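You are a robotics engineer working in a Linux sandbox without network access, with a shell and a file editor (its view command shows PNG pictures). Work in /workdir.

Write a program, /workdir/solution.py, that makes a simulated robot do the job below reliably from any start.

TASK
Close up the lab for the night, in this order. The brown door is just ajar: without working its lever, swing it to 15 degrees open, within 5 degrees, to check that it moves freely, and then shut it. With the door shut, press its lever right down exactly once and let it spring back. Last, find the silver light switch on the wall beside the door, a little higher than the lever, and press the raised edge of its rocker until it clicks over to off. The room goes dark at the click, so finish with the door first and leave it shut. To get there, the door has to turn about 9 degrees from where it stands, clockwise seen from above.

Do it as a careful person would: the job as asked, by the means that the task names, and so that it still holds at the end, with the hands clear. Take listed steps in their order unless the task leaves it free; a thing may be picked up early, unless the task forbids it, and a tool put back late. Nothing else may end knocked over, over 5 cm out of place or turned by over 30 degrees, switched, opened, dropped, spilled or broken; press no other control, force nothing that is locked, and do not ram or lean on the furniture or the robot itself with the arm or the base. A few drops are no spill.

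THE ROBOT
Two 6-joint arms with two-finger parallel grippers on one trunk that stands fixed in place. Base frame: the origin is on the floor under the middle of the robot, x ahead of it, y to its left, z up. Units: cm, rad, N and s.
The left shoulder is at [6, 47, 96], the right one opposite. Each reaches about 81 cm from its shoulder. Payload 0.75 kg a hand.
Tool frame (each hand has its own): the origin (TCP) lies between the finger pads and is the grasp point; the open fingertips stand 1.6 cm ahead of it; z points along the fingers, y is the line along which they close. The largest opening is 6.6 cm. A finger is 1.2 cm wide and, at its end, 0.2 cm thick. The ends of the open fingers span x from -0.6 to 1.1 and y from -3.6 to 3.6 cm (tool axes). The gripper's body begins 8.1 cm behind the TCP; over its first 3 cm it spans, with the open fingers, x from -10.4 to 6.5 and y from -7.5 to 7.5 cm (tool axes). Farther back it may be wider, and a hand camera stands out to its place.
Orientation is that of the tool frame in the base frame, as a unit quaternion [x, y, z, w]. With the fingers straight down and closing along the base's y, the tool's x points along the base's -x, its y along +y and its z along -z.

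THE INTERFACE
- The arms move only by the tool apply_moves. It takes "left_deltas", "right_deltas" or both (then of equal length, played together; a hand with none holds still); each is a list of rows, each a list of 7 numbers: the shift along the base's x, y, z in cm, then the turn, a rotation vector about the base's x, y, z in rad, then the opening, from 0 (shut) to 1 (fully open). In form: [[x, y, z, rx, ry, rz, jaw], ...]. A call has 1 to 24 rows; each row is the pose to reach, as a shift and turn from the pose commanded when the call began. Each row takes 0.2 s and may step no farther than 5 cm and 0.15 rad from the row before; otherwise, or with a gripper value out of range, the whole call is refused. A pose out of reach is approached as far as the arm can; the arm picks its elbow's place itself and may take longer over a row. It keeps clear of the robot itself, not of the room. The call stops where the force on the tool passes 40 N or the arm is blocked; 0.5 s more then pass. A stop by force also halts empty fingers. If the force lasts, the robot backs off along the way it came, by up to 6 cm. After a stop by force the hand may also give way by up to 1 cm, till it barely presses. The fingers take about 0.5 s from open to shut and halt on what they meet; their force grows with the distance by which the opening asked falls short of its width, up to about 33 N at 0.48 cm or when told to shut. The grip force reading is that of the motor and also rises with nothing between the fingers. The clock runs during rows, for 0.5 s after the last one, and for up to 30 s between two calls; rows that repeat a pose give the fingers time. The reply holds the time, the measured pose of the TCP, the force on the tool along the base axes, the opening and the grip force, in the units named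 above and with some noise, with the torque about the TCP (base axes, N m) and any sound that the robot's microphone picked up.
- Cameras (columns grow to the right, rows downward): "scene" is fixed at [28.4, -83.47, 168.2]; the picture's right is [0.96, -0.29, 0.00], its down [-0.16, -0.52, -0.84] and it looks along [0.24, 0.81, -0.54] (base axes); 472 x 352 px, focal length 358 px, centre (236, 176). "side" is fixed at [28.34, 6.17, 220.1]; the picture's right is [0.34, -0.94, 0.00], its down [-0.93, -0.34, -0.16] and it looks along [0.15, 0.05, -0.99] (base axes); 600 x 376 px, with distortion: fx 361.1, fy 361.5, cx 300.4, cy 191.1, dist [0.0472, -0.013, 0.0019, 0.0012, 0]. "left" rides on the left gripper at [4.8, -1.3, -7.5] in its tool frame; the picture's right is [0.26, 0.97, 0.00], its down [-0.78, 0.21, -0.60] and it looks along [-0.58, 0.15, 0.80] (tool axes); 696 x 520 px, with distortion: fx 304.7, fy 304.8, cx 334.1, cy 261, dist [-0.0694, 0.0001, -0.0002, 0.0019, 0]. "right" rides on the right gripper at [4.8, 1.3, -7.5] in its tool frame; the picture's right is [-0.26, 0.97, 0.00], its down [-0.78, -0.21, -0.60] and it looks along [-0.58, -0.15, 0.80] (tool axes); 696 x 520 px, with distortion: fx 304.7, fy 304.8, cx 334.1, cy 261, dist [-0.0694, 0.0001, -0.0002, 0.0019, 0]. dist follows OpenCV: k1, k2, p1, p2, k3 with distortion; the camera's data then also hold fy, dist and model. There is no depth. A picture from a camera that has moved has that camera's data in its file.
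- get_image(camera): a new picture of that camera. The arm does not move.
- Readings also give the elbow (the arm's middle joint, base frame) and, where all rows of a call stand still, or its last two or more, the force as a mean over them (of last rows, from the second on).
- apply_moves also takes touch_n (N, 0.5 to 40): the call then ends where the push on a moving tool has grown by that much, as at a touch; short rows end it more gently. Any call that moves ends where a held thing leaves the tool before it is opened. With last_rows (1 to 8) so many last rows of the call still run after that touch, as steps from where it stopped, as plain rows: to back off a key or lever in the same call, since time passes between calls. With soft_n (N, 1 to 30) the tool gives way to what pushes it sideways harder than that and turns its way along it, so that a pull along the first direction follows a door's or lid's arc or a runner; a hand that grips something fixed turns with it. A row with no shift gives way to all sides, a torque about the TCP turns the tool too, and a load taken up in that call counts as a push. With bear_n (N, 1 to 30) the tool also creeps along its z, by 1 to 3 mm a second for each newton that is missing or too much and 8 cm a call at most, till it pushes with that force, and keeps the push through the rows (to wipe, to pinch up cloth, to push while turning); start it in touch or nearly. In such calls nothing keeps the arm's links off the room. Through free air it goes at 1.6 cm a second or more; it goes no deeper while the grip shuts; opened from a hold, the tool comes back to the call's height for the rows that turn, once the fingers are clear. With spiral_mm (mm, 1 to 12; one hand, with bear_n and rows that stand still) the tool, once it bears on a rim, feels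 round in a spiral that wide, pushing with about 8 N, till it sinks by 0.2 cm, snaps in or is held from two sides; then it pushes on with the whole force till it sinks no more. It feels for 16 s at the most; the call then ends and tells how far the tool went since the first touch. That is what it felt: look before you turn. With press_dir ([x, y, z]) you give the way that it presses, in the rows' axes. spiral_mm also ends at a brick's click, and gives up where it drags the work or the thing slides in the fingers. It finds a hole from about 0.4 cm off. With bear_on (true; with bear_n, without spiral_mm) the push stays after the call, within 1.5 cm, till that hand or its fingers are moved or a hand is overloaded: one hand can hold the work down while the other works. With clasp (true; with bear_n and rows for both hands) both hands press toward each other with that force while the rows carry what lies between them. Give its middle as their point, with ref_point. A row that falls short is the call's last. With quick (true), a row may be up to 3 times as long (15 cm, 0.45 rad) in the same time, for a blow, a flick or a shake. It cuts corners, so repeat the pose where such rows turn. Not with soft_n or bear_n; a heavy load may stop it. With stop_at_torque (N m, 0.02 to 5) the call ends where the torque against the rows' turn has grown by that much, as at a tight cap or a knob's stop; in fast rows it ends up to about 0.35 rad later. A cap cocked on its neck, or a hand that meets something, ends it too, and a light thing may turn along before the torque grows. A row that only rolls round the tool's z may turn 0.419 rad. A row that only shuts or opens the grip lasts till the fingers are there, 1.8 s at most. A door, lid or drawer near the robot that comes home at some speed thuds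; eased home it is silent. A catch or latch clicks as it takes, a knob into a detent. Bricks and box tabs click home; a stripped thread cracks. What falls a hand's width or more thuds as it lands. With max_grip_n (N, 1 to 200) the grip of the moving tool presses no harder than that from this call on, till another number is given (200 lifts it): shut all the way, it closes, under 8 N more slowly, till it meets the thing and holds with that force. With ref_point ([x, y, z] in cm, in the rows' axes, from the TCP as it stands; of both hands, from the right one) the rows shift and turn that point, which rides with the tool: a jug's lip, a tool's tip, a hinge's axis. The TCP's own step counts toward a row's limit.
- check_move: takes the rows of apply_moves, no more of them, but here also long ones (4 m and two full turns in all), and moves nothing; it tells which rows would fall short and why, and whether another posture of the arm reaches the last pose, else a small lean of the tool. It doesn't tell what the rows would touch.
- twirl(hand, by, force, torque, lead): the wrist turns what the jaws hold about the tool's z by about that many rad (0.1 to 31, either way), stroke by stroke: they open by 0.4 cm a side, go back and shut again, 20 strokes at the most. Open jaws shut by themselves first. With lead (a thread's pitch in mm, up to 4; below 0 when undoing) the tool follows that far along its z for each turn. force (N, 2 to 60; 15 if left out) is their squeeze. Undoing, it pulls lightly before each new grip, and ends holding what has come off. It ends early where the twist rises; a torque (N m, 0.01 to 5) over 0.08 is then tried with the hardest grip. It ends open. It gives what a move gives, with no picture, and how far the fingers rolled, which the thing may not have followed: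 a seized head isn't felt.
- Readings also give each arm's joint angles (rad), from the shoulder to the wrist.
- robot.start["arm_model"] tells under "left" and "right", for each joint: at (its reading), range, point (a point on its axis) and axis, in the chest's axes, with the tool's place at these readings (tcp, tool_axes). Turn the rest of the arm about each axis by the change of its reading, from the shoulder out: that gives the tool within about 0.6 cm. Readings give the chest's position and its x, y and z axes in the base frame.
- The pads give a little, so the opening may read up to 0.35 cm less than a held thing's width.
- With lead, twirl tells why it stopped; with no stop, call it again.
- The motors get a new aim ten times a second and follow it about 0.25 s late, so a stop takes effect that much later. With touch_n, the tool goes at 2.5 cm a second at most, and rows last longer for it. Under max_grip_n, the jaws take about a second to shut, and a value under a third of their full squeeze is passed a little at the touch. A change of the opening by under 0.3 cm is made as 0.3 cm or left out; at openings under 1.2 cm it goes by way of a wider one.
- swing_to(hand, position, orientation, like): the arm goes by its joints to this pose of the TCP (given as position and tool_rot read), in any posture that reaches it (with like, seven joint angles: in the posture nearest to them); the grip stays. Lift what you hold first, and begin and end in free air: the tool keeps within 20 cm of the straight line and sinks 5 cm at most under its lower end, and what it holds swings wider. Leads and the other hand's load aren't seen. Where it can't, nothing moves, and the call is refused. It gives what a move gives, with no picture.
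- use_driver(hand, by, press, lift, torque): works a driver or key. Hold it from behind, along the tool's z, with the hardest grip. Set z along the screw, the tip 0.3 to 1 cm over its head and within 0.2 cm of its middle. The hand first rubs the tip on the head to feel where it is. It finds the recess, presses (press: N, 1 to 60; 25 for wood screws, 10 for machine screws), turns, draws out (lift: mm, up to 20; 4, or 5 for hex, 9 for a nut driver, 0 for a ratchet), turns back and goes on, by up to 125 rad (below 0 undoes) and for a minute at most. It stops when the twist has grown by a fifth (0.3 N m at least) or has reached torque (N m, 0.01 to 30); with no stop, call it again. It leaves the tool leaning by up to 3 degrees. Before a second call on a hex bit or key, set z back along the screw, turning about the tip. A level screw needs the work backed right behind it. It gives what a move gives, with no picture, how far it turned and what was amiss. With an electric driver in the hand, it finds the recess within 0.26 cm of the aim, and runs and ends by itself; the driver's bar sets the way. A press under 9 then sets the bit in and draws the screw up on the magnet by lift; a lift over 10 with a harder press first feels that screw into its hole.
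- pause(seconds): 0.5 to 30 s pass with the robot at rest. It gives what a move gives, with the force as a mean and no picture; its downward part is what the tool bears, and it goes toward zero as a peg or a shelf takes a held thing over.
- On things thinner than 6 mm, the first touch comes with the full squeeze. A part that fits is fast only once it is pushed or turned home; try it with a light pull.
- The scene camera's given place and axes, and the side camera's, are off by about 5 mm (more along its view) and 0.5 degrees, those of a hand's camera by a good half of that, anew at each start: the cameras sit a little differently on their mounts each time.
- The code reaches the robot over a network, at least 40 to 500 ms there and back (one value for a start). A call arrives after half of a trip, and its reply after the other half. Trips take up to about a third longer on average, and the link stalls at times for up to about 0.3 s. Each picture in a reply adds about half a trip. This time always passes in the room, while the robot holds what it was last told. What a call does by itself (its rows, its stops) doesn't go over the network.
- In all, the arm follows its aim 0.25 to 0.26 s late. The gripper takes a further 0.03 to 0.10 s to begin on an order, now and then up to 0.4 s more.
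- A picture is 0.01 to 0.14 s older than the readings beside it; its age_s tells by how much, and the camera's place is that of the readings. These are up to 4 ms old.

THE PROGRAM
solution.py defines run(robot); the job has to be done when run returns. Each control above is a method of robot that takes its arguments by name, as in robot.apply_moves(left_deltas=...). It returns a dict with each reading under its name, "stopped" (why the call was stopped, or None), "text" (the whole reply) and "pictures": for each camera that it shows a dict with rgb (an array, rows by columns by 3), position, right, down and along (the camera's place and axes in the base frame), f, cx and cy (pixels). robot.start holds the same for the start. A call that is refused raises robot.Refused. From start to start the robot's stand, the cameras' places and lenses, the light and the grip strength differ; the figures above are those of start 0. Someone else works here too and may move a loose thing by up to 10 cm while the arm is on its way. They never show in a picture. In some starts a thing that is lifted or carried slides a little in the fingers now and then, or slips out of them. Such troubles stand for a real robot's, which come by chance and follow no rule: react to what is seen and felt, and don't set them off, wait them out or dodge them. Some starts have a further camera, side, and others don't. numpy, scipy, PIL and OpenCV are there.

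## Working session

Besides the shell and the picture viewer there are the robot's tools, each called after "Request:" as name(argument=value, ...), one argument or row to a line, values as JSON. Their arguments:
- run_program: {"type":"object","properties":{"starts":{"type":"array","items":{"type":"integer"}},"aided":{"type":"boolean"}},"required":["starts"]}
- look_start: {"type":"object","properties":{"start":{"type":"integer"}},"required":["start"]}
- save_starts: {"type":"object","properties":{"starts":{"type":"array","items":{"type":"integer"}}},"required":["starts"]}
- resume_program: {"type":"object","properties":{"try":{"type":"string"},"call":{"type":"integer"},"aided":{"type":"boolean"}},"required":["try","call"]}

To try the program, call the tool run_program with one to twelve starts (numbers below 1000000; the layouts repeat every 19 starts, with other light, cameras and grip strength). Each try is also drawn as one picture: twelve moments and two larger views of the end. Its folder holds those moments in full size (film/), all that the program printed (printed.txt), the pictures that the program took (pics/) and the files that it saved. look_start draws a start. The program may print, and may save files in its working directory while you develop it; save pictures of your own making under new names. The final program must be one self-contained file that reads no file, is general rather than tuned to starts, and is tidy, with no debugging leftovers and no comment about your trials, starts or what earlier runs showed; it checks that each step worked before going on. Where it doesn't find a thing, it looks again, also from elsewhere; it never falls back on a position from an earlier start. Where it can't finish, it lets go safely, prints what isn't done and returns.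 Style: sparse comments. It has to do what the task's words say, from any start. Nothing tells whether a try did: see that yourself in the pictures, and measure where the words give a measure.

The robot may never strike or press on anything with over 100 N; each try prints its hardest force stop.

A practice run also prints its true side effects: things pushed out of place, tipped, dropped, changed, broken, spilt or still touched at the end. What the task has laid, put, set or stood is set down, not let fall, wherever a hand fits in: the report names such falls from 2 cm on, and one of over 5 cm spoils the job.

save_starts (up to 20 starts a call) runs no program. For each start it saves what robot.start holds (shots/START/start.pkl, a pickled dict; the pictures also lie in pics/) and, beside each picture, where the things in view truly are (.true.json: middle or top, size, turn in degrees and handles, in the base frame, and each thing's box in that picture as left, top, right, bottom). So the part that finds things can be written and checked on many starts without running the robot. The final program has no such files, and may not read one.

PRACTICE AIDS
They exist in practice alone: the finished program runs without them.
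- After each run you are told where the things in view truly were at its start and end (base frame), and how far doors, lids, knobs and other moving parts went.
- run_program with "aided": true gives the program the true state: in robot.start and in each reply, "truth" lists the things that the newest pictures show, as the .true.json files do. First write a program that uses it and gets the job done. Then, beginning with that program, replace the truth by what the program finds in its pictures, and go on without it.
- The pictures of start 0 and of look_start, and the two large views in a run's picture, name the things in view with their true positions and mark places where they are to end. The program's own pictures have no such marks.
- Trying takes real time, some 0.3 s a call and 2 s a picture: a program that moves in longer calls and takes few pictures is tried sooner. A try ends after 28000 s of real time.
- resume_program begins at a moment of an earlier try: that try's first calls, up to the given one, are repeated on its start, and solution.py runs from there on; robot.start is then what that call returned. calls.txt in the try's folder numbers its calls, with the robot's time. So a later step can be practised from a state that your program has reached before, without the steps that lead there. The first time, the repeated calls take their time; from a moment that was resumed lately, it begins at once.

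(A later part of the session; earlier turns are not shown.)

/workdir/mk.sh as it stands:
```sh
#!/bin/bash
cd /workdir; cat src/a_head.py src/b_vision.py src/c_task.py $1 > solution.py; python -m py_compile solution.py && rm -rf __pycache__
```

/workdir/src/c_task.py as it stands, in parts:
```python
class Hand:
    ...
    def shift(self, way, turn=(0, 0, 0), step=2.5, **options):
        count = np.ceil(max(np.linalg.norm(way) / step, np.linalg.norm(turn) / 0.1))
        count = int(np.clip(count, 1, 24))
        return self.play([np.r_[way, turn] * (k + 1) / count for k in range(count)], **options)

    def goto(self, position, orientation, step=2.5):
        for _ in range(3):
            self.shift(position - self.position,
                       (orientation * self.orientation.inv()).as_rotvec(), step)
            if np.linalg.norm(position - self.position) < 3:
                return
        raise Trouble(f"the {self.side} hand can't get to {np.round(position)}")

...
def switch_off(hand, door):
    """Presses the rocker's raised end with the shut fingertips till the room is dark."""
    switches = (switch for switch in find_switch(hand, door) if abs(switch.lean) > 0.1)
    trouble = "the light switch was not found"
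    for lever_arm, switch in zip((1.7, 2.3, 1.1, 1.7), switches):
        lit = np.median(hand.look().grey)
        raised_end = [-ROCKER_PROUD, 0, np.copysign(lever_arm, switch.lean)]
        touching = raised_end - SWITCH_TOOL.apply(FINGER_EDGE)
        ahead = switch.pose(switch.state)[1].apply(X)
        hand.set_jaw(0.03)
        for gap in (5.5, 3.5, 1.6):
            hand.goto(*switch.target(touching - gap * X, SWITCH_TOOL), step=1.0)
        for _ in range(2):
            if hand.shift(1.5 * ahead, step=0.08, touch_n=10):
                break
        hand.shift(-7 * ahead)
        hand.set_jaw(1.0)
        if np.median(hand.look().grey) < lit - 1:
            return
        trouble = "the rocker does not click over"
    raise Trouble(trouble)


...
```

```bash
cd /workdir && ./mk.sh && wc -l solution.py && for f in runs/027_*/trace.txt; do echo "== $f"; grep "switch_off:55[24]" $f | tail -3 | cut -c1-175; grep -n "STOP" $f | grep -v switch_off | cut -c1-200; done
```

```text
580 solution.py
== runs/027_start1003/trace.txt
65 switch_off:552 t106.5 p [ 70.28  43.47 120.26] loc [-4.04  0.02  2.47] F [-18.  -0.  -5.] w 0.32 q6 -0.323   [-0.0, -0.0, 7.0]
66 switch_off:554 t110.9 p [ 71.85  43.45 120.23] loc [-2.47 -0.01  2.44] F [-19.   0.  -6.] w 0.32 q6 -0.295   [-0.0, -0.0, 7.0]
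67 switch_off:554 t113.7 p [ 72.5   43.49 120.21] loc [-1.82  0.02  2.42] F [-2. -1.  0.] w 0.28 q6 -0.279 STOP stopped in row 11 (left hand): the force click [-0.0, -0.0, -7.
23:26 push_door:469 t51.6 p [ 72.22 -50.99 111.65] loc [15.12  1.69  9.88] F [ 0. -1.  2.] w 0.28 q6 -0.344 STOP stopped in row 10 (right hand): the forc  [1.5, 0.0, 7.0]
24:27 push_door:479 t52.6 p [ 73.16 -50.97 110.13] loc [16.03  1.93  8.36] F [21. -1. -2.] w 0.28 q6 -0.328 STOP stopped in row 1 (right hand): the force click [0.2, 26.4, 7.0]
== runs/027_start2002/trace.txt
62 switch_off:552 t102.5 p [ 68.09  39.16 122.2 ] loc [-4.05 -0.09  2.4 ] F [-16.   2.  -5.] w 0.12 q6 -0.466   [-0.0, -0.0, 7.0]
63 switch_off:554 t106.9 p [ 69.67  39.32 122.15] loc [-2.47  0.04  2.35] F [-17.   3.  -4.] w 0.12 q6 -0.44   [-0.0, -0.0, 7.0]
64 switch_off:554 t110.3 p [ 70.57  39.28 122.15] loc [-1.57 -0.02  2.35] F [1. 0. 2.] w 0.12 q6 -0.421 STOP stopped in row 14 (left hand): the force click [-0.0, -0.0, -7.0]
22:22 push_door:469 t47.8 p [ 71.48 -59.79 112.24] loc [14.32  1.36 10.01] F [-3. -1.  1.] w 0.4 q6 -0.344 STOP stopped in row 11 (right hand): the forc  [1.5, -0.0, 7.0]
23:23 push_door:479 t48.8 p [ 72.51 -59.75 110.47] loc [15.31  1.65  8.24] F [22. -3. -2.] w 0.4 q6 -0.328 STOP stopped in row 1 (right hand): the force click, thud [0.1, -0.0, 7.0]
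== runs/027_start2007/trace.txt
63 switch_off:552 t104.0 p [ 70.49  43.68 121.57] loc [-4.05 -0.1   2.45] F [-19.   0.  -5.] w 0.23 q6 -0.314   [-0.0, -0.0, 7.0]
64 switch_off:554 t108.3 p [ 72.08  43.65 121.49] loc [-2.46 -0.13  2.37] F [-25.   1.  -7.] w 0.23 q6 -0.284  click [-0.0, -0.0, -7.0]
65 switch_off:554 t109.7 p [ 72.12  43.65 121.46] loc [-2.42 -0.13  2.34] F [ 0. -2.  3.] w 0.23 q6 -0.283 STOP stopped in row 3 (left hand): the force   [-0.0, -0.0, -7.0]
22:22 push_door:469 t47.5 p [ 71.92 -54.06 111.53] loc [14.87  1.56  9.83] F [ 1. -1.  4.] w 0.23 q6 -0.278 STOP stopped in row 10 (right hand): the forc  [1.5, 0.0, 7.0]
23:23 push_door:479 t48.4 p [ 72.89 -53.97 110.02] loc [15.79  1.89  8.32] F [22. -2. -0.] w 0.23 q6 -0.257 STOP stopped in row 1 (right hand): the force click, thud [0.1, -0.0, 7.0]
== runs/027_start5000/trace.txt
62 switch_off:552 t105.8 p [ 69.69  51.73 121.72] loc [-4.08  0.21  2.44] F [-19.   0.  -6.] w 0.25 q6 -0.358   [0.0, -0.0, 7.0]
63 switch_off:554 t110.2 p [ 71.2   51.75 121.64] loc [-2.57  0.23  2.36] F [-22.  -2.  -6.] w 0.25 q6 -0.335   [0.0, -0.0, 5.5]
64 switch_off:554 t112.4 p [ 71.66  51.72 121.62] loc [-2.11  0.2   2.34] F [-4. -0. -0.] w 0.25 q6 -0.321 STOP stopped in row 8 (left hand): the force  click [0.0, -0.0, -7.0
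22:22 push_door:469 t50.4 p [ 71.84 -48.97 111.67] loc [15.67  1.89  9.91] F [0. 1. 3.] w 0.4 q6 -0.318 STOP stopped in row 20 (right hand): the forc  [1.5, 0.0, 7.0]
23:23 push_door:479 t51.4 p [ 72.7  -48.95 110.26] loc [16.5   2.12  8.5 ] F [20.  1. -2.] w 0.4 q6 -0.307 STOP stopped in row 1 (right hand): the force click [0.2, 26.4, 7.0]
== runs/027_start5002/trace.txt
62 switch_off:552 t117.6 p [ 69.64  46.13 120.64] loc [-3.98  0.03  2.48] F [-18.   0.  -5.] w 0.15 q6 -0.377   [0.0, -0.0, 7.0]
63 switch_off:554 t122.2 p [ 71.17  46.11 120.45] loc [-2.45  0.02  2.29] F [-20.  -1.  -5.] w 0.15 q6 -0.354   [0.0, -0.0, 7.0]
64 switch_off:554 t124.9 p [ 71.7   46.11 120.46] loc [-1.92  0.02  2.3 ] F [-2. -0.  1.] w 0.15 q6 -0.342 STOP stopped in row 10 (left hand): the force click [0.0, -0.0, -7.0
22:22 push_door:469 t53.9 p [ 72.31 -54.58 111.06] loc [14.89  1.41  9.77] F [ 3. -2.  2.] w 0.41 q6 -0.283 STOP stopped in row 13 (right hand): the forc  [1.5, 0.0, 7.0]
23:23 push_door:479 t55.0 p [ 73.2  -54.48 109.59] loc [15.72  1.74  8.3 ] F [21. -2. -1.] w 0.42 q6 -0.264 STOP stopped in row 1 (right hand): the force click [0.2, 26.4, 7.0]
== runs/027_start5007/trace.txt
62 switch_off:552 t105.9 p [ 69.7   41.73 120.49] loc [-4.02 -0.05  2.38] F [-19.   2.  -5.] w 0.27 q6 -0.365   [0.0, -0.0, 7.0]
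63 switch_off:554 t110.4 p [ 71.38  41.78 120.48] loc [-2.34 -0.02  2.37] F [-21.   1.  -6.] w 0.27 q6 -0.333   [0.0, -0.0, 6.7]
64 switch_off:554 t112.3 p [ 71.59  41.78 120.47] loc [-2.13 -0.02  2.36] F [-0.  1.  2.] w 0.27 q6 -0.328 STOP stopped in row 6 (left hand): the force  click [0.0, -0.0, -7.0
22:22 push_door:469 t48.6 p [ 72.26 -52.67 111.67] loc [14.79  1.51  9.99] F [ 1. -1.  3.] w 0.26 q6 -0.271 STOP stopped in row 9 (right hand): the force  [1.5, 0.0, 7.0]
23:23 push_door:479 t49.6 p [ 73.38 -52.6  110.1 ] loc [15.86  1.86  8.42] F [21. -1. -2.] w 0.27 q6 -0.246 STOP stopped in row 1 (right hand): the force click, thud [0.0, -0.0, 7.0]
== runs/027_start505/trace.txt
61 switch_off:552 t105.3 p [ 69.76  44.39 122.02] loc [-4.09 -0.01  2.43] F [-17.  -1.  -5.] w 0.1 q6 -0.349   [-0.0, -0.0, 7.0]
62 switch_off:554 t109.8 p [ 71.33  44.41 122.02] loc [-2.52 -0.    2.43] F [-19.   1.  -5.] w 0.1 q6 -0.321  click [-0.0, -0.0, -6.9]
63 switch_off:554 t111.5 p [ 71.56  44.37 121.96] loc [-2.29 -0.04  2.37] F [-0. -0.  2.] w 0.1 q6 -0.311 STOP stopped in row 6 (left hand): the force   [-0.0, -0.0, -7.0]
22:22 push_door:469 t48.4 p [ 71.95 -52.38 111.95] loc [14.82  1.56  9.92] F [ 1. -1.  2.] w 0.3 q6 -0.291 STOP stopped in row 11 (right hand): the forc  [1.5, 0.0, 7.0]
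23:23 push_door:479 t49.4 p [ 72.92 -52.33 110.23] loc [15.75  1.84  8.2 ] F [23. -2. -0.] w 0.3 q6 -0.274 STOP stopped in row 1 (right hand): the force click, thud [0.1, -0.0, 7.0]
== runs/027_start606/trace.txt
62 switch_off:552 t112.5 p [ 70.45  45.19 121.08] loc [-4.14  0.04  2.36] F [-18.   0.  -5.] w 0.26 q6 -0.326   [-0.0, -0.0, 7.0]
63 switch_off:554 t117.0 p [ 72.05  45.18 121.07] loc [-2.54  0.03  2.35] F [-20.  -0.  -6.] w 0.26 q6 -0.295  click [-0.0, -0.0, -7.0]
64 switch_off:554 t118.5 p [ 72.12  45.17 121.05] loc [-2.47  0.02  2.33] F [ 1. -1.  4.] w 0.26 q6 -0.293 STOP stopped in row 4 (left hand): the force   [-0.0, -0.0, -7.0]
22:22 push_door:469 t51.9 p [ 71.56 -54.9  111.71] loc [13.97  1.28  9.93] F [ 0. -1.  2.] w 0.32 q6 -0.342 STOP stopped in row 7 (right hand): the force  [1.5, 0.0, 7.0]
23:23 push_door:479 t53.0 p [ 72.59 -54.79 110.11] loc [14.94  1.64  8.33] F [20. -3. -2.] w 0.31 q6 -0.323 STOP stopped in row 1 (right hand): the force click, thud [0.1, -0.0, 7.0]
```

```bash
cd /workdir && python - <<'E'
p='src/c_task.py'; s=open(p).read()
old='''        for _ in range(2):
            if hand.shift(1.5 * ahead, step=0.08, touch_n=10):'''
assert old in s; open(p,'w').write(s.replace(old,old.replace('range(2)','range(3)')))
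E
./mk.sh && sed -n 539,580p solution.py; cp solution.py src/solution_028.bak
```

```text
def switch_off(hand, door):
    """Presses the rocker's raised end with the shut fingertips till the room is dark."""
    switches = (switch for switch in find_switch(hand, door) if abs(switch.lean) > 0.1)
    trouble = "the light switch was not found"
    for lever_arm, switch in zip((1.7, 2.3, 1.1, 1.7), switches):
        lit = np.median(hand.look().grey)
        raised_end = [-ROCKER_PROUD, 0, np.copysign(lever_arm, switch.lean)]
        touching = raised_end - SWITCH_TOOL.apply(FINGER_EDGE)
        ahead = switch.pose(switch.state)[1].apply(X)
        hand.set_jaw(0.03)
        for gap in (5.5, 3.5, 1.6):
            hand.goto(*switch.target(touching - gap * X, SWITCH_TOOL), step=1.0)
        for _ in range(3):
            if hand.shift(1.5 * ahead, step=0.08, touch_n=10):
                break
        hand.shift(-7 * ahead)
        hand.set_jaw(1.0)
        if np.median(hand.look().grey) < lit - 1:
            return
        trouble = "the rocker does not click over"
    raise Trouble(trouble)


def run(robot):
    right, left = Hand(robot, "right"), Hand(robot, "left")
    to_do = ["swing the door open", "shut the door", "press the lever", "switch the light off"]
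    try:
        door = find_door(right)
        for step in (open_door, shut_door, press_lever):
            step(right, door)
            to_do.pop(0)
        right.withdraw()
        switch_off(left, door)
        left.withdraw()
        print("Done.")
    except (Trouble, robot.Refused) as trouble:
        print(f"Stopped, as {trouble}. Not done: {', '.join(to_do)}.")
        for hand in (right, left):
            with suppress(robot.Refused):
                hand.withdraw()
```

Request:
run_program(
  starts=[7000,7001,7002,7003,7004,7005,7006,7007,7008,7009,7010,7011],
  aided=false,
)

```text
start 7000: the program ran to its end; ended at 131 s after 68 calls; force stops 1, the hardest at 40 N; side effects: none; picture: runs/028_start7000/film.png
truly, at the start (base frame, cm): door middle [73.1, -20.0, 99.9], turned to 6.0 degrees (shut 0.0, open 100.0); door lever middle [70.1, -48.7, 102.1], turned to -0.0 degrees (shut 0.0, open 40.0); light switch rocker middle [73.4, 45.0, 119.3], turned to 7.0 degrees (shut -7.0, open 7.0)
truly, at the end (base frame, cm): door middle [77.2, -20.0, 99.9], turned to -0.0 degrees (shut 0.0, open 100.0); door lever middle [77.2, -48.9, 102.1], turned to -0.0 degrees (shut 0.0, open 40.0); light switch rocker middle [73.4, 45.0, 119.3], turned to -7.0 degrees (shut -7.0, open 7.0)
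truly, parts that move: door turns from 0 (shut) to 100 (open) degrees: 6 at the start, 0 to 15 on the way, -0 at the end; door lever turns from 0 (shut) to 40 (open) degrees: -0 at the start, -0 to 40 on the way, -0 at the end; light switch rocker turns from -7 (shut) to 7 (open) degrees: 7 at the start, -7 to 7 on the way, -7 at the end
Done.

start 7001: the program ran to its end; ended at 114 s after 67 calls; force stops 1, the hardest at 40 N; side effects: none; picture: runs/028_start7001/film.png
truly, at the start (base frame, cm): door middle [73.1, -25.0, 99.9], turned to 6.0 degrees (shut 0.0, open 100.0); door lever middle [70.1, -53.7, 102.1], turned to -0.0 degrees (shut 0.0, open 40.0); light switch rocker middle [73.4, 40.0, 119.3], turned to 7.0 degrees (shut -7.0, open 7.0)
truly, at the end (base frame, cm): door middle [77.2, -25.0, 99.9], turned to 0.0 degrees (shut 0.0, open 100.0); door lever middle [77.2, -53.9, 102.1], turned to -0.0 degrees (shut 0.0, open 40.0); light switch rocker middle [73.4, 40.0, 119.3], turned to -7.0 degrees (shut -7.0, open 7.0)
truly, parts that move: door turns from 0 (shut) to 100 (open) degrees: 6 at the start, -0 to 14.4 on the way, 0 at the end; door lever turns from 0 (shut) to 40 (open) degrees: -0 at the start, -0 to 40 on the way, -0 at the end; light switch rocker turns from -7 (shut) to 7 (open) degrees: 7 at the start, -7 to 7 on the way, -7 at the end
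Done.

start 7002: the program ran to its end; ended at 114 s after 68 calls; force stops 1, the hardest at 40 N; side effects: none; picture: runs/028_start7002/film.png
truly, at the start (base frame, cm): door middle [73.1, -20.0, 99.9], turned to 6.0 degrees (shut 0.0, open 100.0); door lever middle [70.1, -48.7, 102.1], turned to -0.0 degrees (shut 0.0, open 40.0); light switch rocker middle [73.4, 45.0, 119.3], turned to 7.0 degrees (shut -7.0, open 7.0)
truly, at the end (base frame, cm): door middle [77.2, -20.0, 99.9], turned to 0.0 degrees (shut 0.0, open 100.0); door lever middle [77.2, -48.9, 102.1], turned to -0.0 degrees (shut 0.0, open 40.0); light switch rocker middle [73.4, 45.0, 119.3], turned to -7.0 degrees (shut -7.0, open 7.0)
truly, parts that move: door turns from 0 (shut) to 100 (open) degrees: 6 at the start, -0 to 14.7 on the way, 0 at the end; door lever turns from 0 (shut) to 40 (open) degrees: -0 at the start, -0 to 40 on the way, -0 at the end; light switch rocker turns from -7 (shut) to 7 (open) degrees: 7 at the start, -7 to 7 on the way, -7 at the end
Done.

start 7003: the program ran to its end; ended at 115 s after 69 calls; force stops 1, the hardest at 40 N; side effects: none; picture: runs/028_start7003/film.png
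truly, at the start (base frame, cm): door middle [73.1, -20.0, 99.9], turned to 6.0 degrees (shut 0.0, open 100.0); door lever middle [70.1, -48.7, 102.1], turned to -0.0 degrees (shut 0.0, open 40.0); light switch rocker middle [73.4, 45.0, 119.3], turned to 7.0 degrees (shut -7.0, open 7.0)
truly, at the end (base frame, cm): door middle [77.2, -20.0, 99.9], turned to -0.0 degrees (shut 0.0, open 100.0); door lever middle [77.2, -48.9, 102.1], turned to -0.0 degrees (shut 0.0, open 40.0); light switch rocker middle [73.4, 45.0, 119.3], turned to -7.0 degrees (shut -7.0, open 7.0)
truly, parts that move: door turns from 0 (shut) to 100 (open) degrees: 6 at the start, -0 to 14.6 on the way, -0 at the end; door lever turns from 0 (shut) to 40 (open) degrees: -0 at the start, -0 to 40 on the way, -0 at the end; light switch rocker turns from -7 (shut) to 7 (open) degrees: 7 at the start, -7 to 7 on the way, -7 at the end
Done.

start 7004: the program ran to its end; ended at 113 s after 68 calls; force stops 1, the hardest at 40 N; side effects: none; picture: runs/028_start7004/film.png
truly, at the start (base frame, cm): door middle [73.1, -20.0, 99.9], turned to 6.0 degrees (shut 0.0, open 100.0); door lever middle [70.1, -48.7, 102.1], turned to -0.0 degrees (shut 0.0, open 40.0); light switch rocker middle [73.4, 45.0, 119.3], turned to 7.0 degrees (shut -7.0, open 7.0)
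truly, at the end (base frame, cm): door middle [77.2, -20.0, 99.9], turned to -0.0 degrees (shut 0.0, open 100.0); door lever middle [77.2, -48.9, 102.1], turned to -0.0 degrees (shut 0.0, open 40.0); light switch rocker middle [73.4, 45.0, 119.3], turned to -7.0 degrees (shut -7.0, open 7.0)
truly, parts that move: door turns from 0 (shut) to 100 (open) degrees: 6 at the start, 0 to 14.3 on the way, -0 at the end; door lever turns from 0 (shut) to 40 (open) degrees: -0 at the start, -0 to 40 on the way, -0 at the end; light switch rocker turns from -7 (shut) to 7 (open) degrees: 7 at the start, -7 to 7 on the way, -7 at the end
Done.

start 7005: the program ran to its end; ended at 134 s after 69 calls; force stops 1, the hardest at 40 N; side effects: none; picture: runs/028_start7005/film.png
truly, at the start (base frame, cm): door middle [73.1, -20.0, 99.9], turned to 6.0 degrees (shut 0.0, open 100.0); door lever middle [70.1, -48.7, 102.1], turned to -0.0 degrees (shut 0.0, open 40.0); light switch rocker middle [73.4, 45.0, 119.3], turned to 7.0 degrees (shut -7.0, open 7.0)
truly, at the end (base frame, cm): door middle [77.2, -20.0, 99.9], turned to 0.0 degrees (shut 0.0, open 100.0); door lever middle [77.2, -48.9, 102.1], turned to -0.0 degrees (shut 0.0, open 40.0); light switch rocker middle [73.4, 45.0, 119.3], turned to -7.0 degrees (shut -7.0, open 7.0)
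truly, parts that move: door turns from 0 (shut) to 100 (open) degrees: 6 at the start, -0 to 14.3 on the way, 0 at the end; door lever turns from 0 (shut) to 40 (open) degrees: -0 at the start, -0 to 40 on the way, -0 at the end; light switch rocker turns from -7 (shut) to 7 (open) degrees: 7 at the start, -7 to 7 on the way, -7 at the end
Done.

start 7006: the program ran to its end; ended at 110 s after 67 calls; force stops 1, the hardest at 40 N; side effects: none; picture: runs/028_start7006/film.png
truly, at the start (base frame, cm): door middle [73.1, -20.0, 99.9], turned to 6.0 degrees (shut 0.0, open 100.0); door lever middle [70.1, -48.7, 102.1], turned to -0.0 degrees (shut 0.0, open 40.0); light switch rocker middle [73.4, 45.0, 119.3], turned to 7.0 degrees (shut -7.0, open 7.0)
truly, at the end (base frame, cm): door middle [77.2, -20.0, 99.9], turned to 0.0 degrees (shut 0.0, open 100.0); door lever middle [77.2, -48.9, 102.1], turned to -0.0 degrees (shut 0.0, open 40.0); light switch rocker middle [73.4, 45.0, 119.3], turned to -7.0 degrees (shut -7.0, open 7.0)
truly, parts that move: door turns from 0 (shut) to 100 (open) degrees: 6 at the start, -0 to 14.3 on the way, 0 at the end; door lever turns from 0 (shut) to 40 (open) degrees: -0 at the start, -0 to 40 on the way, -0 at the end; light switch rocker turns from -7 (shut) to 7 (open) degrees: 7 at the start, -7 to 7 on the way, -7 at the end
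Done.

start 7007: the program ran to its end; ended at 128 s after 72 calls; force stops 1, the hardest at 40 N; side effects: none; picture: runs/028_start7007/film.png
truly, at the start (base frame, cm): door middle [73.1, -20.0, 99.9], turned to 6.0 degrees (shut 0.0, open 100.0); door lever middle [70.1, -48.7, 102.1], turned to -0.0 degrees (shut 0.0, open 40.0); light switch rocker middle [73.4, 45.0, 119.3], turned to 7.0 degrees (shut -7.0, open 7.0)
truly, at the end (base frame, cm): door middle [77.2, -20.0, 99.9], turned to 0.0 degrees (shut 0.0, open 100.0); door lever middle [77.2, -48.9, 102.1], turned to -0.0 degrees (shut 0.0, open 40.0); light switch rocker middle [73.4, 45.0, 119.3], turned to -7.0 degrees (shut -7.0, open 7.0)
truly, parts that move: door turns from 0 (shut) to 100 (open) degrees: 6 at the start, -0 to 14.5 on the way, 0 at the end; door lever turns from 0 (shut) to 40 (open) degrees: -0 at the start, -0 to 40 on the way, -0 at the end; light switch rocker turns from -7 (shut) to 7 (open) degrees: 7 at the start, -7 to 7 on the way, -7 at the end
Done.

start 7008: the program ran to its end; ended at 133 s after 71 calls; force stops 2, the hardest at 40 N; side effects: none; picture: runs/028_start7008/film.png
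truly, at the start (base frame, cm): door middle [73.1, -20.0, 99.9], turned to 6.0 degrees (shut 0.0, open 100.0); door lever middle [70.1, -48.7, 102.1], turned to -0.0 degrees (shut 0.0, open 40.0); light switch rocker middle [73.4, 45.0, 119.3], turned to 7.0 degrees (shut -7.0, open 7.0)
truly, at the end (base frame, cm): door middle [77.2, -20.0, 99.9], turned to 0.0 degrees (shut 0.0, open 100.0); door lever middle [77.2, -48.9, 102.1], turned to -0.0 degrees (shut 0.0, open 40.0); light switch rocker middle [73.4, 45.0, 119.3], turned to -7.0 degrees (shut -7.0, open 7.0)
truly, parts that move: door turns from 0 (shut) to 100 (open) degrees: 6 at the start, 0 to 14.9 on the way, 0 at the end; door lever turns from 0 (shut) to 40 (open) degrees: -0 at the start, -0 to 40 on the way, -0 at the end; light switch rocker turns from -7 (shut) to 7 (open) degrees: 7 at the start, -7 to 7 on the way, -7 at the end
Done.

start 7009: the program ran to its end; ended at 121 s after 68 calls; force stops 1, the hardest at 40 N; side effects: none; picture: runs/028_start7009/film.png
truly, at the start (base frame, cm): door middle [73.1, -20.0, 99.9], turned to 6.0 degrees (shut 0.0, open 100.0); door lever middle [70.1, -48.7, 102.1], turned to -0.0 degrees (shut 0.0, open 40.0); light switch rocker middle [73.4, 45.0, 119.3], turned to 7.0 degrees (shut -7.0, open 7.0)
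truly, at the end (base frame, cm): door middle [77.2, -20.0, 99.9], turned to -0.0 degrees (shut 0.0, open 100.0); door lever middle [77.2, -48.9, 102.1], turned to -0.0 degrees (shut 0.0, open 40.0); light switch rocker middle [73.4, 45.0, 119.3], turned to -7.0 degrees (shut -7.0, open 7.0)
truly, parts that move: door turns from 0 (shut) to 100 (open) degrees: 6 at the start, 0 to 14.3 on the way, -0 at the end; door lever turns from 0 (shut) to 40 (open) degrees: -0 at the start, -0 to 40 on the way, -0 at the end; light switch rocker turns from -7 (shut) to 7 (open) degrees: 7 at the start, -7 to 7 on the way, -7 at the end
Done.

start 7010: the program ran to its end; ended at 145 s after 67 calls; force stops 2, the hardest at 40 N; side effects: none; picture: runs/028_start7010/film.png
truly, at the start (base frame, cm): door middle [73.1, -20.0, 99.9], turned to 6.0 degrees (shut 0.0, open 100.0); door lever middle [70.1, -48.7, 102.1], turned to -0.0 degrees (shut 0.0, open 40.0); light switch rocker middle [73.4, 45.0, 119.3], turned to 7.0 degrees (shut -7.0, open 7.0)
truly, at the end (base frame, cm): door middle [77.2, -20.0, 99.9], turned to 0.0 degrees (shut 0.0, open 100.0); door lever middle [77.2, -48.9, 102.1], turned to -0.0 degrees (shut 0.0, open 40.0); light switch rocker middle [73.4, 45.0, 119.3], turned to -7.0 degrees (shut -7.0, open 7.0)
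truly, parts that move: door turns from 0 (shut) to 100 (open) degrees: 6 at the start, -0 to 14.5 on the way, 0 at the end; door lever turns from 0 (shut) to 40 (open) degrees: -0 at the start, -0 to 40 on the way, -0 at the end; light switch rocker turns from -7 (shut) to 7 (open) degrees: 7 at the start, -7 to 7 on the way, -7 at the end
Done.

start 7011: the program ran to its end; ended at 112 s after 68 calls; force stops 1, the hardest at 40 N; side effects: none; picture: runs/028_start7011/film.png
truly, at the start (base frame, cm): door middle [73.1, -15.0, 99.9], turned to 6.0 degrees (shut 0.0, open 100.0); door lever middle [70.1, -43.7, 102.1], turned to -0.0 degrees (shut 0.0, open 40.0); light switch rocker middle [73.4, 50.0, 119.3], turned to 7.0 degrees (shut -7.0, open 7.0)
truly, at the end (base frame, cm): door middle [77.2, -15.0, 99.9], turned to 0.0 degrees (shut 0.0, open 100.0); door lever middle [77.2, -43.9, 102.1], turned to -0.0 degrees (shut 0.0, open 40.0); light switch rocker middle [73.4, 50.0, 119.3], turned to -7.0 degrees (shut -7.0, open 7.0)
truly, parts that move: door turns from 0 (shut) to 100 (open) degrees: 6 at the start, -0 to 14.2 on the way, 0 at the end; door lever turns from 0 (shut) to 40 (open) degrees: -0 at the start, -0 to 40 on the way, -0 at the end; light switch rocker turns from -7 (shut) to 7 (open) degrees: 7 at the start, -7 to 7 on the way, -7 at the end
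Done.
```

Request:
run_program(
  starts=[81234,92345,103456,214567,325678,436789,547890,658901,769012,870123,981234,192837],
  aided=false,
)

```text
start 81234: the program ran to its end; ended at 123 s after 68 calls; force stops 1, the hardest at 40 N; side effects: none; picture: runs/029_start81234/film.png
truly, at the start (base frame, cm): door middle [73.1, -25.0, 99.9], turned to 6.0 degrees (shut 0.0, open 100.0); door lever middle [70.1, -53.7, 102.1], turned to -0.0 degrees (shut 0.0, open 40.0); light switch rocker middle [73.4, 40.0, 119.3], turned to 7.0 degrees (shut -7.0, open 7.0)
truly, at the end (base frame, cm): door middle [77.2, -25.0, 99.9], turned to -0.0 degrees (shut 0.0, open 100.0); door lever middle [77.2, -53.9, 102.1], turned to -0.0 degrees (shut 0.0, open 40.0); light switch rocker middle [73.4, 40.0, 119.3], turned to -7.0 degrees (shut -7.0, open 7.0)
truly, parts that move: door turns from 0 (shut) to 100 (open) degrees: 6 at the start, 0 to 14.6 on the way, -0 at the end; door lever turns from 0 (shut) to 40 (open) degrees: -0 at the start, -0 to 40 on the way, -0 at the end; light switch rocker turns from -7 (shut) to 7 (open) degrees: 7 at the start, -7 to 7 on the way, -7 at the end
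Done.

start 92345: the program ran to its end; ended at 128 s after 68 calls; force stops 1, the hardest at 40 N; side effects: none; picture: runs/029_start92345/film.png
truly, at the start (base frame, cm): door middle [73.1, -20.0, 99.9], turned to 6.0 degrees (shut 0.0, open 100.0); door lever middle [70.1, -48.7, 102.1], turned to -0.0 degrees (shut 0.0, open 40.0); light switch rocker middle [73.4, 45.0, 119.3], turned to 7.0 degrees (shut -7.0, open 7.0)
truly, at the end (base frame, cm): door middle [77.2, -20.0, 99.9], turned to -0.0 degrees (shut 0.0, open 100.0); door lever middle [77.2, -48.9, 102.1], turned to -0.0 degrees (shut 0.0, open 40.0); light switch rocker middle [73.4, 45.0, 119.3], turned to -7.0 degrees (shut -7.0, open 7.0)
truly, parts that move: door turns from 0 (shut) to 100 (open) degrees: 6 at the start, -0 to 14.1 on the way, -0 at the end; door lever turns from 0 (shut) to 40 (open) degrees: -0 at the start, -0 to 40 on the way, -0 at the end; light switch rocker turns from -7 (shut) to 7 (open) degrees: 7 at the start, -7 to 7 on the way, -7 at the end
Done.

start 103456: the program ran to its end; ended at 119 s after 68 calls; force stops 1, the hardest at 40 N; side effects: none; picture: runs/029_start103456/film.png
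truly, at the start (base frame, cm): door middle [73.1, -25.0, 99.9], turned to 6.0 degrees (shut 0.0, open 100.0); door lever middle [70.1, -53.7, 102.1], turned to -0.0 degrees (shut 0.0, open 40.0); light switch rocker middle [73.4, 40.0, 119.3], turned to 7.0 degrees (shut -7.0, open 7.0)
truly, at the end (base frame, cm): door middle [77.2, -25.0, 99.9], turned to 0.0 degrees (shut 0.0, open 100.0); door lever middle [77.2, -53.9, 102.1], turned to -0.0 degrees (shut 0.0, open 40.0); light switch rocker middle [73.4, 40.0, 119.3], turned to -7.0 degrees (shut -7.0, open 7.0)
truly, parts that move: door turns from 0 (shut) to 100 (open) degrees: 6 at the start, 0 to 14.3 on the way, 0 at the end; door lever turns from 0 (shut) to 40 (open) degrees: -0 at the start, -0 to 40 on the way, -0 at the end; light switch rocker turns from -7 (shut) to 7 (open) degrees: 7 at the start, -7 to 7 on the way, -7 at the end
Done.

start 214567: the program ran to its end; ended at 112 s after 69 calls; force stops 2, the hardest at 40 N; side effects: none; picture: runs/029_start214567/film.png
truly, at the start (base frame, cm): door middle [73.1, -15.0, 99.9], turned to 6.0 degrees (shut 0.0, open 100.0); door lever middle [70.1, -43.7, 102.1], turned to -0.0 degrees (shut 0.0, open 40.0); light switch rocker middle [73.4, 50.0, 119.3], turned to 7.0 degrees (shut -7.0, open 7.0)
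truly, at the end (base frame, cm): door middle [77.2, -15.0, 99.9], turned to -0.0 degrees (shut 0.0, open 100.0); door lever middle [77.2, -43.9, 102.1], turned to -0.0 degrees (shut 0.0, open 40.0); light switch rocker middle [73.4, 50.0, 119.3], turned to -7.0 degrees (shut -7.0, open 7.0)
truly, parts that move: door turns from 0 (shut) to 100 (open) degrees: 6 at the start, -0 to 14.7 on the way, -0 at the end; door lever turns from 0 (shut) to 40 (open) degrees: -0 at the start, -0 to 40 on the way, -0 at the end; light switch rocker turns from -7 (shut) to 7 (open) degrees: 7 at the start, -7 to 7 on the way, -7 at the end
Done.

start 325678: the program ran to its end; ended at 136 s after 68 calls; force stops 1, the hardest at 40 N; side effects: none; picture: runs/029_start325678/film.png
truly, at the start (base frame, cm): door middle [73.1, -20.0, 99.9], turned to 6.0 degrees (shut 0.0, open 100.0); door lever middle [70.1, -48.7, 102.1], turned to -0.0 degrees (shut 0.0, open 40.0); light switch rocker middle [73.4, 45.0, 119.3], turned to 7.0 degrees (shut -7.0, open 7.0)
truly, at the end (base frame, cm): door middle [77.2, -20.0, 99.9], turned to 0.0 degrees (shut 0.0, open 100.0); door lever middle [77.2, -48.9, 102.1], turned to -0.0 degrees (shut 0.0, open 40.0); light switch rocker middle [73.4, 45.0, 119.3], turned to -7.0 degrees (shut -7.0, open 7.0)
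truly, parts that move: door turns from 0 (shut) to 100 (open) degrees: 6 at the start, -0 to 14.6 on the way, 0 at the end; door lever turns from 0 (shut) to 40 (open) degrees: -0 at the start, -0 to 40 on the way, -0 at the end; light switch rocker turns from -7 (shut) to 7 (open) degrees: 7 at the start, -7 to 7 on the way, -7 at the end
Done.

start 436789: the program ran to its end; ended at 111 s after 68 calls; force stops 1, the hardest at 40 N; side effects: none; picture: runs/029_start436789/film.png
truly, at the start (base frame, cm): door middle [73.1, -20.0, 99.9], turned to 6.0 degrees (shut 0.0, open 100.0); door lever middle [70.1, -48.7, 102.1], turned to -0.0 degrees (shut 0.0, open 40.0); light switch rocker middle [73.4, 45.0, 119.3], turned to 7.0 degrees (shut -7.0, open 7.0)
truly, at the end (base frame, cm): door middle [77.2, -20.0, 99.9], turned to -0.0 degrees (shut 0.0, open 100.0); door lever middle [77.2, -48.9, 102.1], turned to -0.0 degrees (shut 0.0, open 40.0); light switch rocker middle [73.4, 45.0, 119.3], turned to -7.0 degrees (shut -7.0, open 7.0)
truly, parts that move: door turns from 0 (shut) to 100 (open) degrees: 6 at the start, -0 to 14.3 on the way, -0 at the end; door lever turns from 0 (shut) to 40 (open) degrees: -0 at the start, -0 to 40 on the way, -0 at the end; light switch rocker turns from -7 (shut) to 7 (open) degrees: 7 at the start, -7 to 7 on the way, -7 at the end
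Done.

start 547890: the program ran to its end; ended at 116 s after 68 calls; force stops 1, the hardest at 40 N; side effects: none; picture: runs/029_start547890/film.png
truly, at the start (base frame, cm): door middle [73.1, -15.0, 99.9], turned to 6.0 degrees (shut 0.0, open 100.0); door lever middle [70.1, -43.7, 102.1], turned to -0.0 degrees (shut 0.0, open 40.0); light switch rocker middle [73.4, 50.0, 119.3], turned to 7.0 degrees (shut -7.0, open 7.0)
truly, at the end (base frame, cm): door middle [77.2, -15.0, 99.9], turned to -0.0 degrees (shut 0.0, open 100.0); door lever middle [77.2, -43.9, 102.1], turned to -0.0 degrees (shut 0.0, open 40.0); light switch rocker middle [73.4, 50.0, 119.3], turned to -7.0 degrees (shut -7.0, open 7.0)
truly, parts that move: door turns from 0 (shut) to 100 (open) degrees: 6 at the start, -0 to 14.8 on the way, -0 at the end; door lever turns from 0 (shut) to 40 (open) degrees: -0 at the start, -0 to 40 on the way, -0 at the end; light switch rocker turns from -7 (shut) to 7 (open) degrees: 7 at the start, -7 to 7 on the way, -7 at the end
Done.

start 658901: the program ran to its end; ended at 125 s after 68 calls; force stops 1, the hardest at 40 N; side effects: none; picture: runs/029_start658901/film.png
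truly, at the start (base frame, cm): door middle [73.1, -15.0, 99.9], turned to 6.0 degrees (shut 0.0, open 100.0); door lever middle [70.1, -43.7, 102.1], turned to -0.0 degrees (shut 0.0, open 40.0); light switch rocker middle [73.4, 50.0, 119.3], turned to 7.0 degrees (shut -7.0, open 7.0)
truly, at the end (base frame, cm): door middle [77.2, -15.0, 99.9], turned to -0.0 degrees (shut 0.0, open 100.0); door lever middle [77.2, -43.9, 102.1], turned to -0.0 degrees (shut 0.0, open 40.0); light switch rocker middle [73.4, 50.0, 119.3], turned to -7.0 degrees (shut -7.0, open 7.0)
truly, parts that move: door turns from 0 (shut) to 100 (open) degrees: 6 at the start, -0 to 14.6 on the way, -0 at the end; door lever turns from 0 (shut) to 40 (open) degrees: -0 at the start, -0 to 40 on the way, -0 at the end; light switch rocker turns from -7 (shut) to 7 (open) degrees: 7 at the start, -7 to 7 on the way, -7 at the end
Done.

start 769012: the program ran to its end; ended at 139 s after 69 calls; force stops 1, the hardest at 40 N; side effects: none; picture: runs/029_start769012/film.png
truly, at the start (base frame, cm): door middle [73.1, -15.0, 99.9], turned to 6.0 degrees (shut 0.0, open 100.0); door lever middle [70.1, -43.7, 102.1], turned to -0.0 degrees (shut 0.0, open 40.0); light switch rocker middle [73.4, 50.0, 119.3], turned to 7.0 degrees (shut -7.0, open 7.0)
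truly, at the end (base frame, cm): door middle [77.2, -15.0, 99.9], turned to -0.0 degrees (shut 0.0, open 100.0); door lever middle [77.2, -43.9, 102.1], turned to -0.0 degrees (shut 0.0, open 40.0); light switch rocker middle [73.4, 50.0, 119.3], turned to -7.0 degrees (shut -7.0, open 7.0)
truly, parts that move: door turns from 0 (shut) to 100 (open) degrees: 6 at the start, -0 to 14.5 on the way, -0 at the end; door lever turns from 0 (shut) to 40 (open) degrees: -0 at the start, -0 to 40 on the way, -0 at the end; light switch rocker turns from -7 (shut) to 7 (open) degrees: 7 at the start, -7 to 7 on the way, -7 at the end
Done.

start 870123: the program ran to its end; ended at 110 s after 68 calls; force stops 1, the hardest at 40 N; side effects: none; picture: runs/029_start870123/film.png
truly, at the start (base frame, cm): door middle [73.1, -20.0, 99.9], turned to 6.0 degrees (shut 0.0, open 100.0); door lever middle [70.1, -48.7, 102.1], turned to -0.0 degrees (shut 0.0, open 40.0); light switch rocker middle [73.4, 45.0, 119.3], turned to 7.0 degrees (shut -7.0, open 7.0)
truly, at the end (base frame, cm): door middle [77.2, -20.0, 99.9], turned to -0.0 degrees (shut 0.0, open 100.0); door lever middle [77.2, -48.9, 102.1], turned to -0.0 degrees (shut 0.0, open 40.0); light switch rocker middle [73.4, 45.0, 119.3], turned to -7.0 degrees (shut -7.0, open 7.0)
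truly, parts that move: door turns from 0 (shut) to 100 (open) degrees: 6 at the start, -0 to 14.7 on the way, -0 at the end; door lever turns from 0 (shut) to 40 (open) degrees: -0 at the start, -0 to 40 on the way, -0 at the end; light switch rocker turns from -7 (shut) to 7 (open) degrees: 7 at the start, -7 to 7 on the way, -7 at the end
Done.

start 981234: the program ran to its end; ended at 132 s after 69 calls; force stops 1, the hardest at 40 N; side effects: none; picture: runs/029_start981234/film.png
truly, at the start (base frame, cm): door middle [73.1, -20.0, 99.9], turned to 6.0 degrees (shut 0.0, open 100.0); door lever middle [70.1, -48.7, 102.1], turned to -0.0 degrees (shut 0.0, open 40.0); light switch rocker middle [73.4, 45.0, 119.3], turned to 7.0 degrees (shut -7.0, open 7.0)
truly, at the end (base frame, cm): door middle [77.2, -20.0, 99.9], turned to -0.0 degrees (shut 0.0, open 100.0); door lever middle [77.2, -48.9, 102.1], turned to -0.0 degrees (shut 0.0, open 40.0); light switch rocker middle [73.4, 45.0, 119.3], turned to -7.0 degrees (shut -7.0, open 7.0)
truly, parts that move: door turns from 0 (shut) to 100 (open) degrees: 6 at the start, 0 to 14.3 on the way, -0 at the end; door lever turns from 0 (shut) to 40 (open) degrees: -0 at the start, -0 to 40 on the way, -0 at the end; light switch rocker turns from -7 (shut) to 7 (open) degrees: 7 at the start, -7 to 7 on the way, -7 at the end
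Done.

start 192837: the program ran to its end; ended at 131 s after 67 calls; force stops 1, the hardest at 40 N; side effects: none; picture: runs/029_start192837/film.png
truly, at the start (base frame, cm): door middle [73.1, -15.0, 99.9], turned to 6.0 degrees (shut 0.0, open 100.0); door lever middle [70.1, -43.7, 102.1], turned to -0.0 degrees (shut 0.0, open 40.0); light switch rocker middle [73.4, 50.0, 119.3], turned to 7.0 degrees (shut -7.0, open 7.0)
truly, at the end (base frame, cm): door middle [77.2, -15.0, 99.9], turned to -0.0 degrees (shut 0.0, open 100.0); door lever middle [77.2, -43.9, 102.1], turned to -0.0 degrees (shut 0.0, open 40.0); light switch rocker middle [73.4, 50.0, 119.3], turned to -7.0 degrees (shut -7.0, open 7.0)
truly, parts that move: door turns from 0 (shut) to 100 (open) degrees: 6 at the start, -0 to 14.7 on the way, -0 at the end; door lever turns from 0 (shut) to 40 (open) degrees: -0 at the start, -0 to 40 on the way, -0 at the end; light switch rocker turns from -7 (shut) to 7 (open) degrees: 7 at the start, -7 to 7 on the way, -7 at the end
Done.
```

```bash
cd /workdir && cmp solution.py runs/029_start192837/solution.py && cmp solution.py runs/028_start7000/solution.py && echo "same as tested"; grep -nE "open\(|pickle|truth|imwrite|_log" solution.py; awk 'length>100' solution.py; for d in runs/028_* runs/029_*; do echo "$(basename $d) calls $(wc -l < $d/calls.txt) right $(ls $d/pics | grep -c 'right.png') left $(ls $d/pics | grep -c 'left.png') $(cat $d/printed.txt)"; done; for s in 7007 7008; do awk '{printf "%s:%s:%s ", $1,$2,substr($4,1,3)}' runs/028_start$s/calls.txt; echo; ls runs/028_start$s/pics | grep png | tr '\n' ' '; echo; done
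```

```text
same as tested
028_start7000 calls 68 right 8 left 7 Done.
028_start7001 calls 67 right 8 left 7 Done.
028_start7002 calls 68 right 8 left 7 Done.
028_start7003 calls 69 right 8 left 7 Done.
028_start7004 calls 68 right 8 left 7 Done.
028_start7005 calls 69 right 8 left 7 Done.
028_start7006 calls 67 right 8 left 7 Done.
028_start7007 calls 72 right 9 left 7 Done.
028_start7008 calls 71 right 9 left 7 Done.
028_start7009 calls 68 right 8 left 7 Done.
028_start7010 calls 67 right 8 left 7 Done.
028_start7011 calls 68 right 8 left 7 Done.
029_start103456 calls 68 right 8 left 7 Done.
029_start192837 calls 67 right 8 left 7 Done.
029_start214567 calls 69 right 8 left 7 Done.
029_start325678 calls 68 right 8 left 7 Done.
029_start436789 calls 68 right 8 left 7 Done.
029_start547890 calls 68 right 8 left 7 Done.
029_start658901 calls 68 right 8 left 7 Done.
029_start769012 calls 69 right 8 left 7 Done.
029_start81234 calls 68 right 8 left 7 Done.
029_start870123 calls 68 right 8 left 7 Done.
029_start92345 calls 68 right 8 left 7 Done.
029_start981234 calls 69 right 8 left 7 Done.
1:3.7:swi 2:6.7:app 3:6.9:get 4:8.0:get 5:8.4:get 6:10.5:app 7:10.8:get 8:14.9:app 9:15.1:get 10:18.6:app 11:18.9:get 12:22.5:app 13:22.7:get 14:26.5:app 15:27.6:app 16:29.7:app 17:35.2:app 18:37.1:app 19:38.6:app 20:39.9:app 21:40.1:get 22:44.2:app 23:45.6:app 24:46.7:app 25:52.2:app 26:54.5:app 27:55.5:app 28:60.0:app 29:61.7:app 30:63.3:app 31:63.5:get 32:67.9:app 33:69.2:app 34:70.6:app 35:71.7:app 36:73.6:app 37:74.9:app 38:76.2:app 39:77.6:app 40:78.9:app 41:80.2:app 42:81.5:app 43:82.8:app 44:84.2:app 45:86.5:app 46:88.0:app 47:89.1:app 48:90.8:app 49:92.4:app 50:92.6:get 51:97.4:app 52:101.2:swi 53:101.3:get 54:102.8:app 55:103.0:get 56:105.2:app 57:105.4:get 58:107.2:app 59:107.4:get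 60:109.0:app 61:109.2:get 62:109.7:get 63:111.7:app 64:113.2:app 65:114.6:app 66:115.7:app 67:120.2:app 68:121.8:app 69:123.1:app 70:125.1:app 71:125.3:get 72:128.1:app 
000_left.png 000_right.png 000_scene.png 000_side.png 004_right.png 005_scene.png 006_side.png 008_right.png 011_right.png 013_right.png 016_right.png 026_right.png 039_right.png 063_right.png 067_scene.png 069_left.png 071_left.png 074_left.png 076_left.png 077_left.png 088_left.png 
1:3.8:swi 2:5.9:app 3:6.2:get 4:7.3:get 5:8.7:app 6:9.0:get 7:13.2:app 8:13.4:get 9:16.6:app 10:16.9:get 11:20.4:app 12:20.7:get 13:25.0:app 14:26.2:app 15:28.2:app 16:33.9:app 17:35.9:app 18:37.7:app 19:38.9:app 20:39.2:get 21:43.4:app 22:44.8:app 23:46.0:app 24:51.8:app 25:57.2:app 26:58.4:app 27:62.6:app 28:64.4:app 29:66.2:app 30:66.5:get 31:70.5:app 32:72.0:app 33:73.4:app 34:74.6:app 35:76.6:app 36:78.0:app 37:79.4:app 38:80.8:app 39:82.2:app 40:83.7:app 41:85.1:app 42:86.5:app 43:87.9:app 44:90.3:app 45:91.9:app 46:92.9:app 47:94.7:app 48:96.4:app 49:96.7:get 50:100.8:app 51:104.7:swi 52:105.0:get 53:106.5:app 54:106.8:get 55:108.9:app 56:109.2:get 57:111.2:app 58:111.4:get 59:113.0:app 60:113.3:get 61:114.0:get 62:116.4:app 63:118.0:app 64:119.4:app 65:120.6:app 66:125.2:app 67:126.5:app 68:127.9:app 69:129.9:app 70:130.2:get 71:133.0:app 
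000_left.png 000_right.png 000_scene.png 000_side.png 004_right.png 005_scene.png 007_right.png 010_right.png 012_right.png 015_right.png 026_right.png 040_right.png 064_right.png 068_scene.png 070_left.png 072_left.png 075_left.png 077_left.png 078_left.png 089_left.png 
```

View /workdir/runs/028_start7008/film.png

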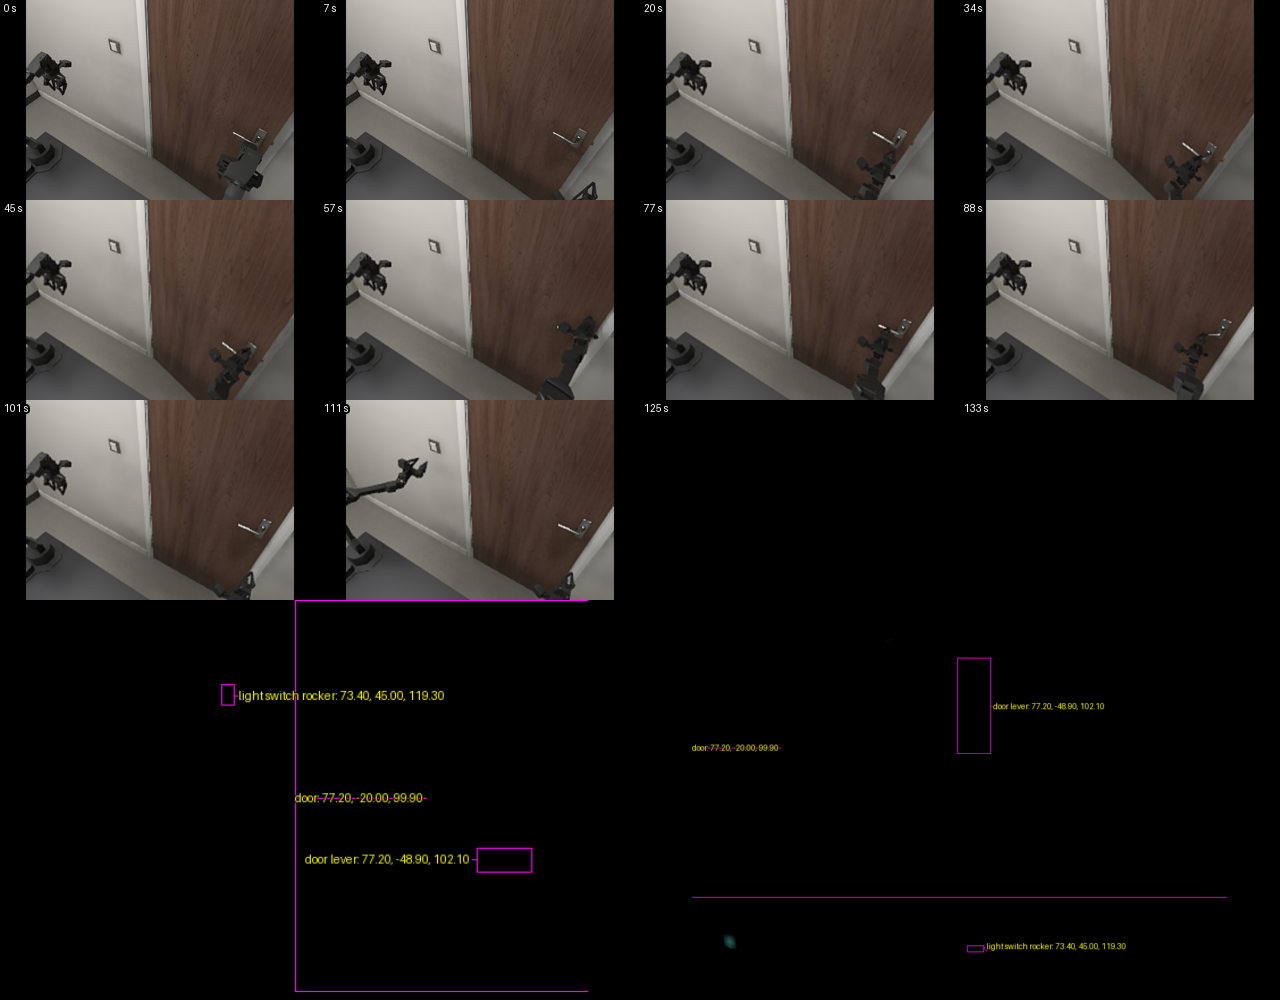

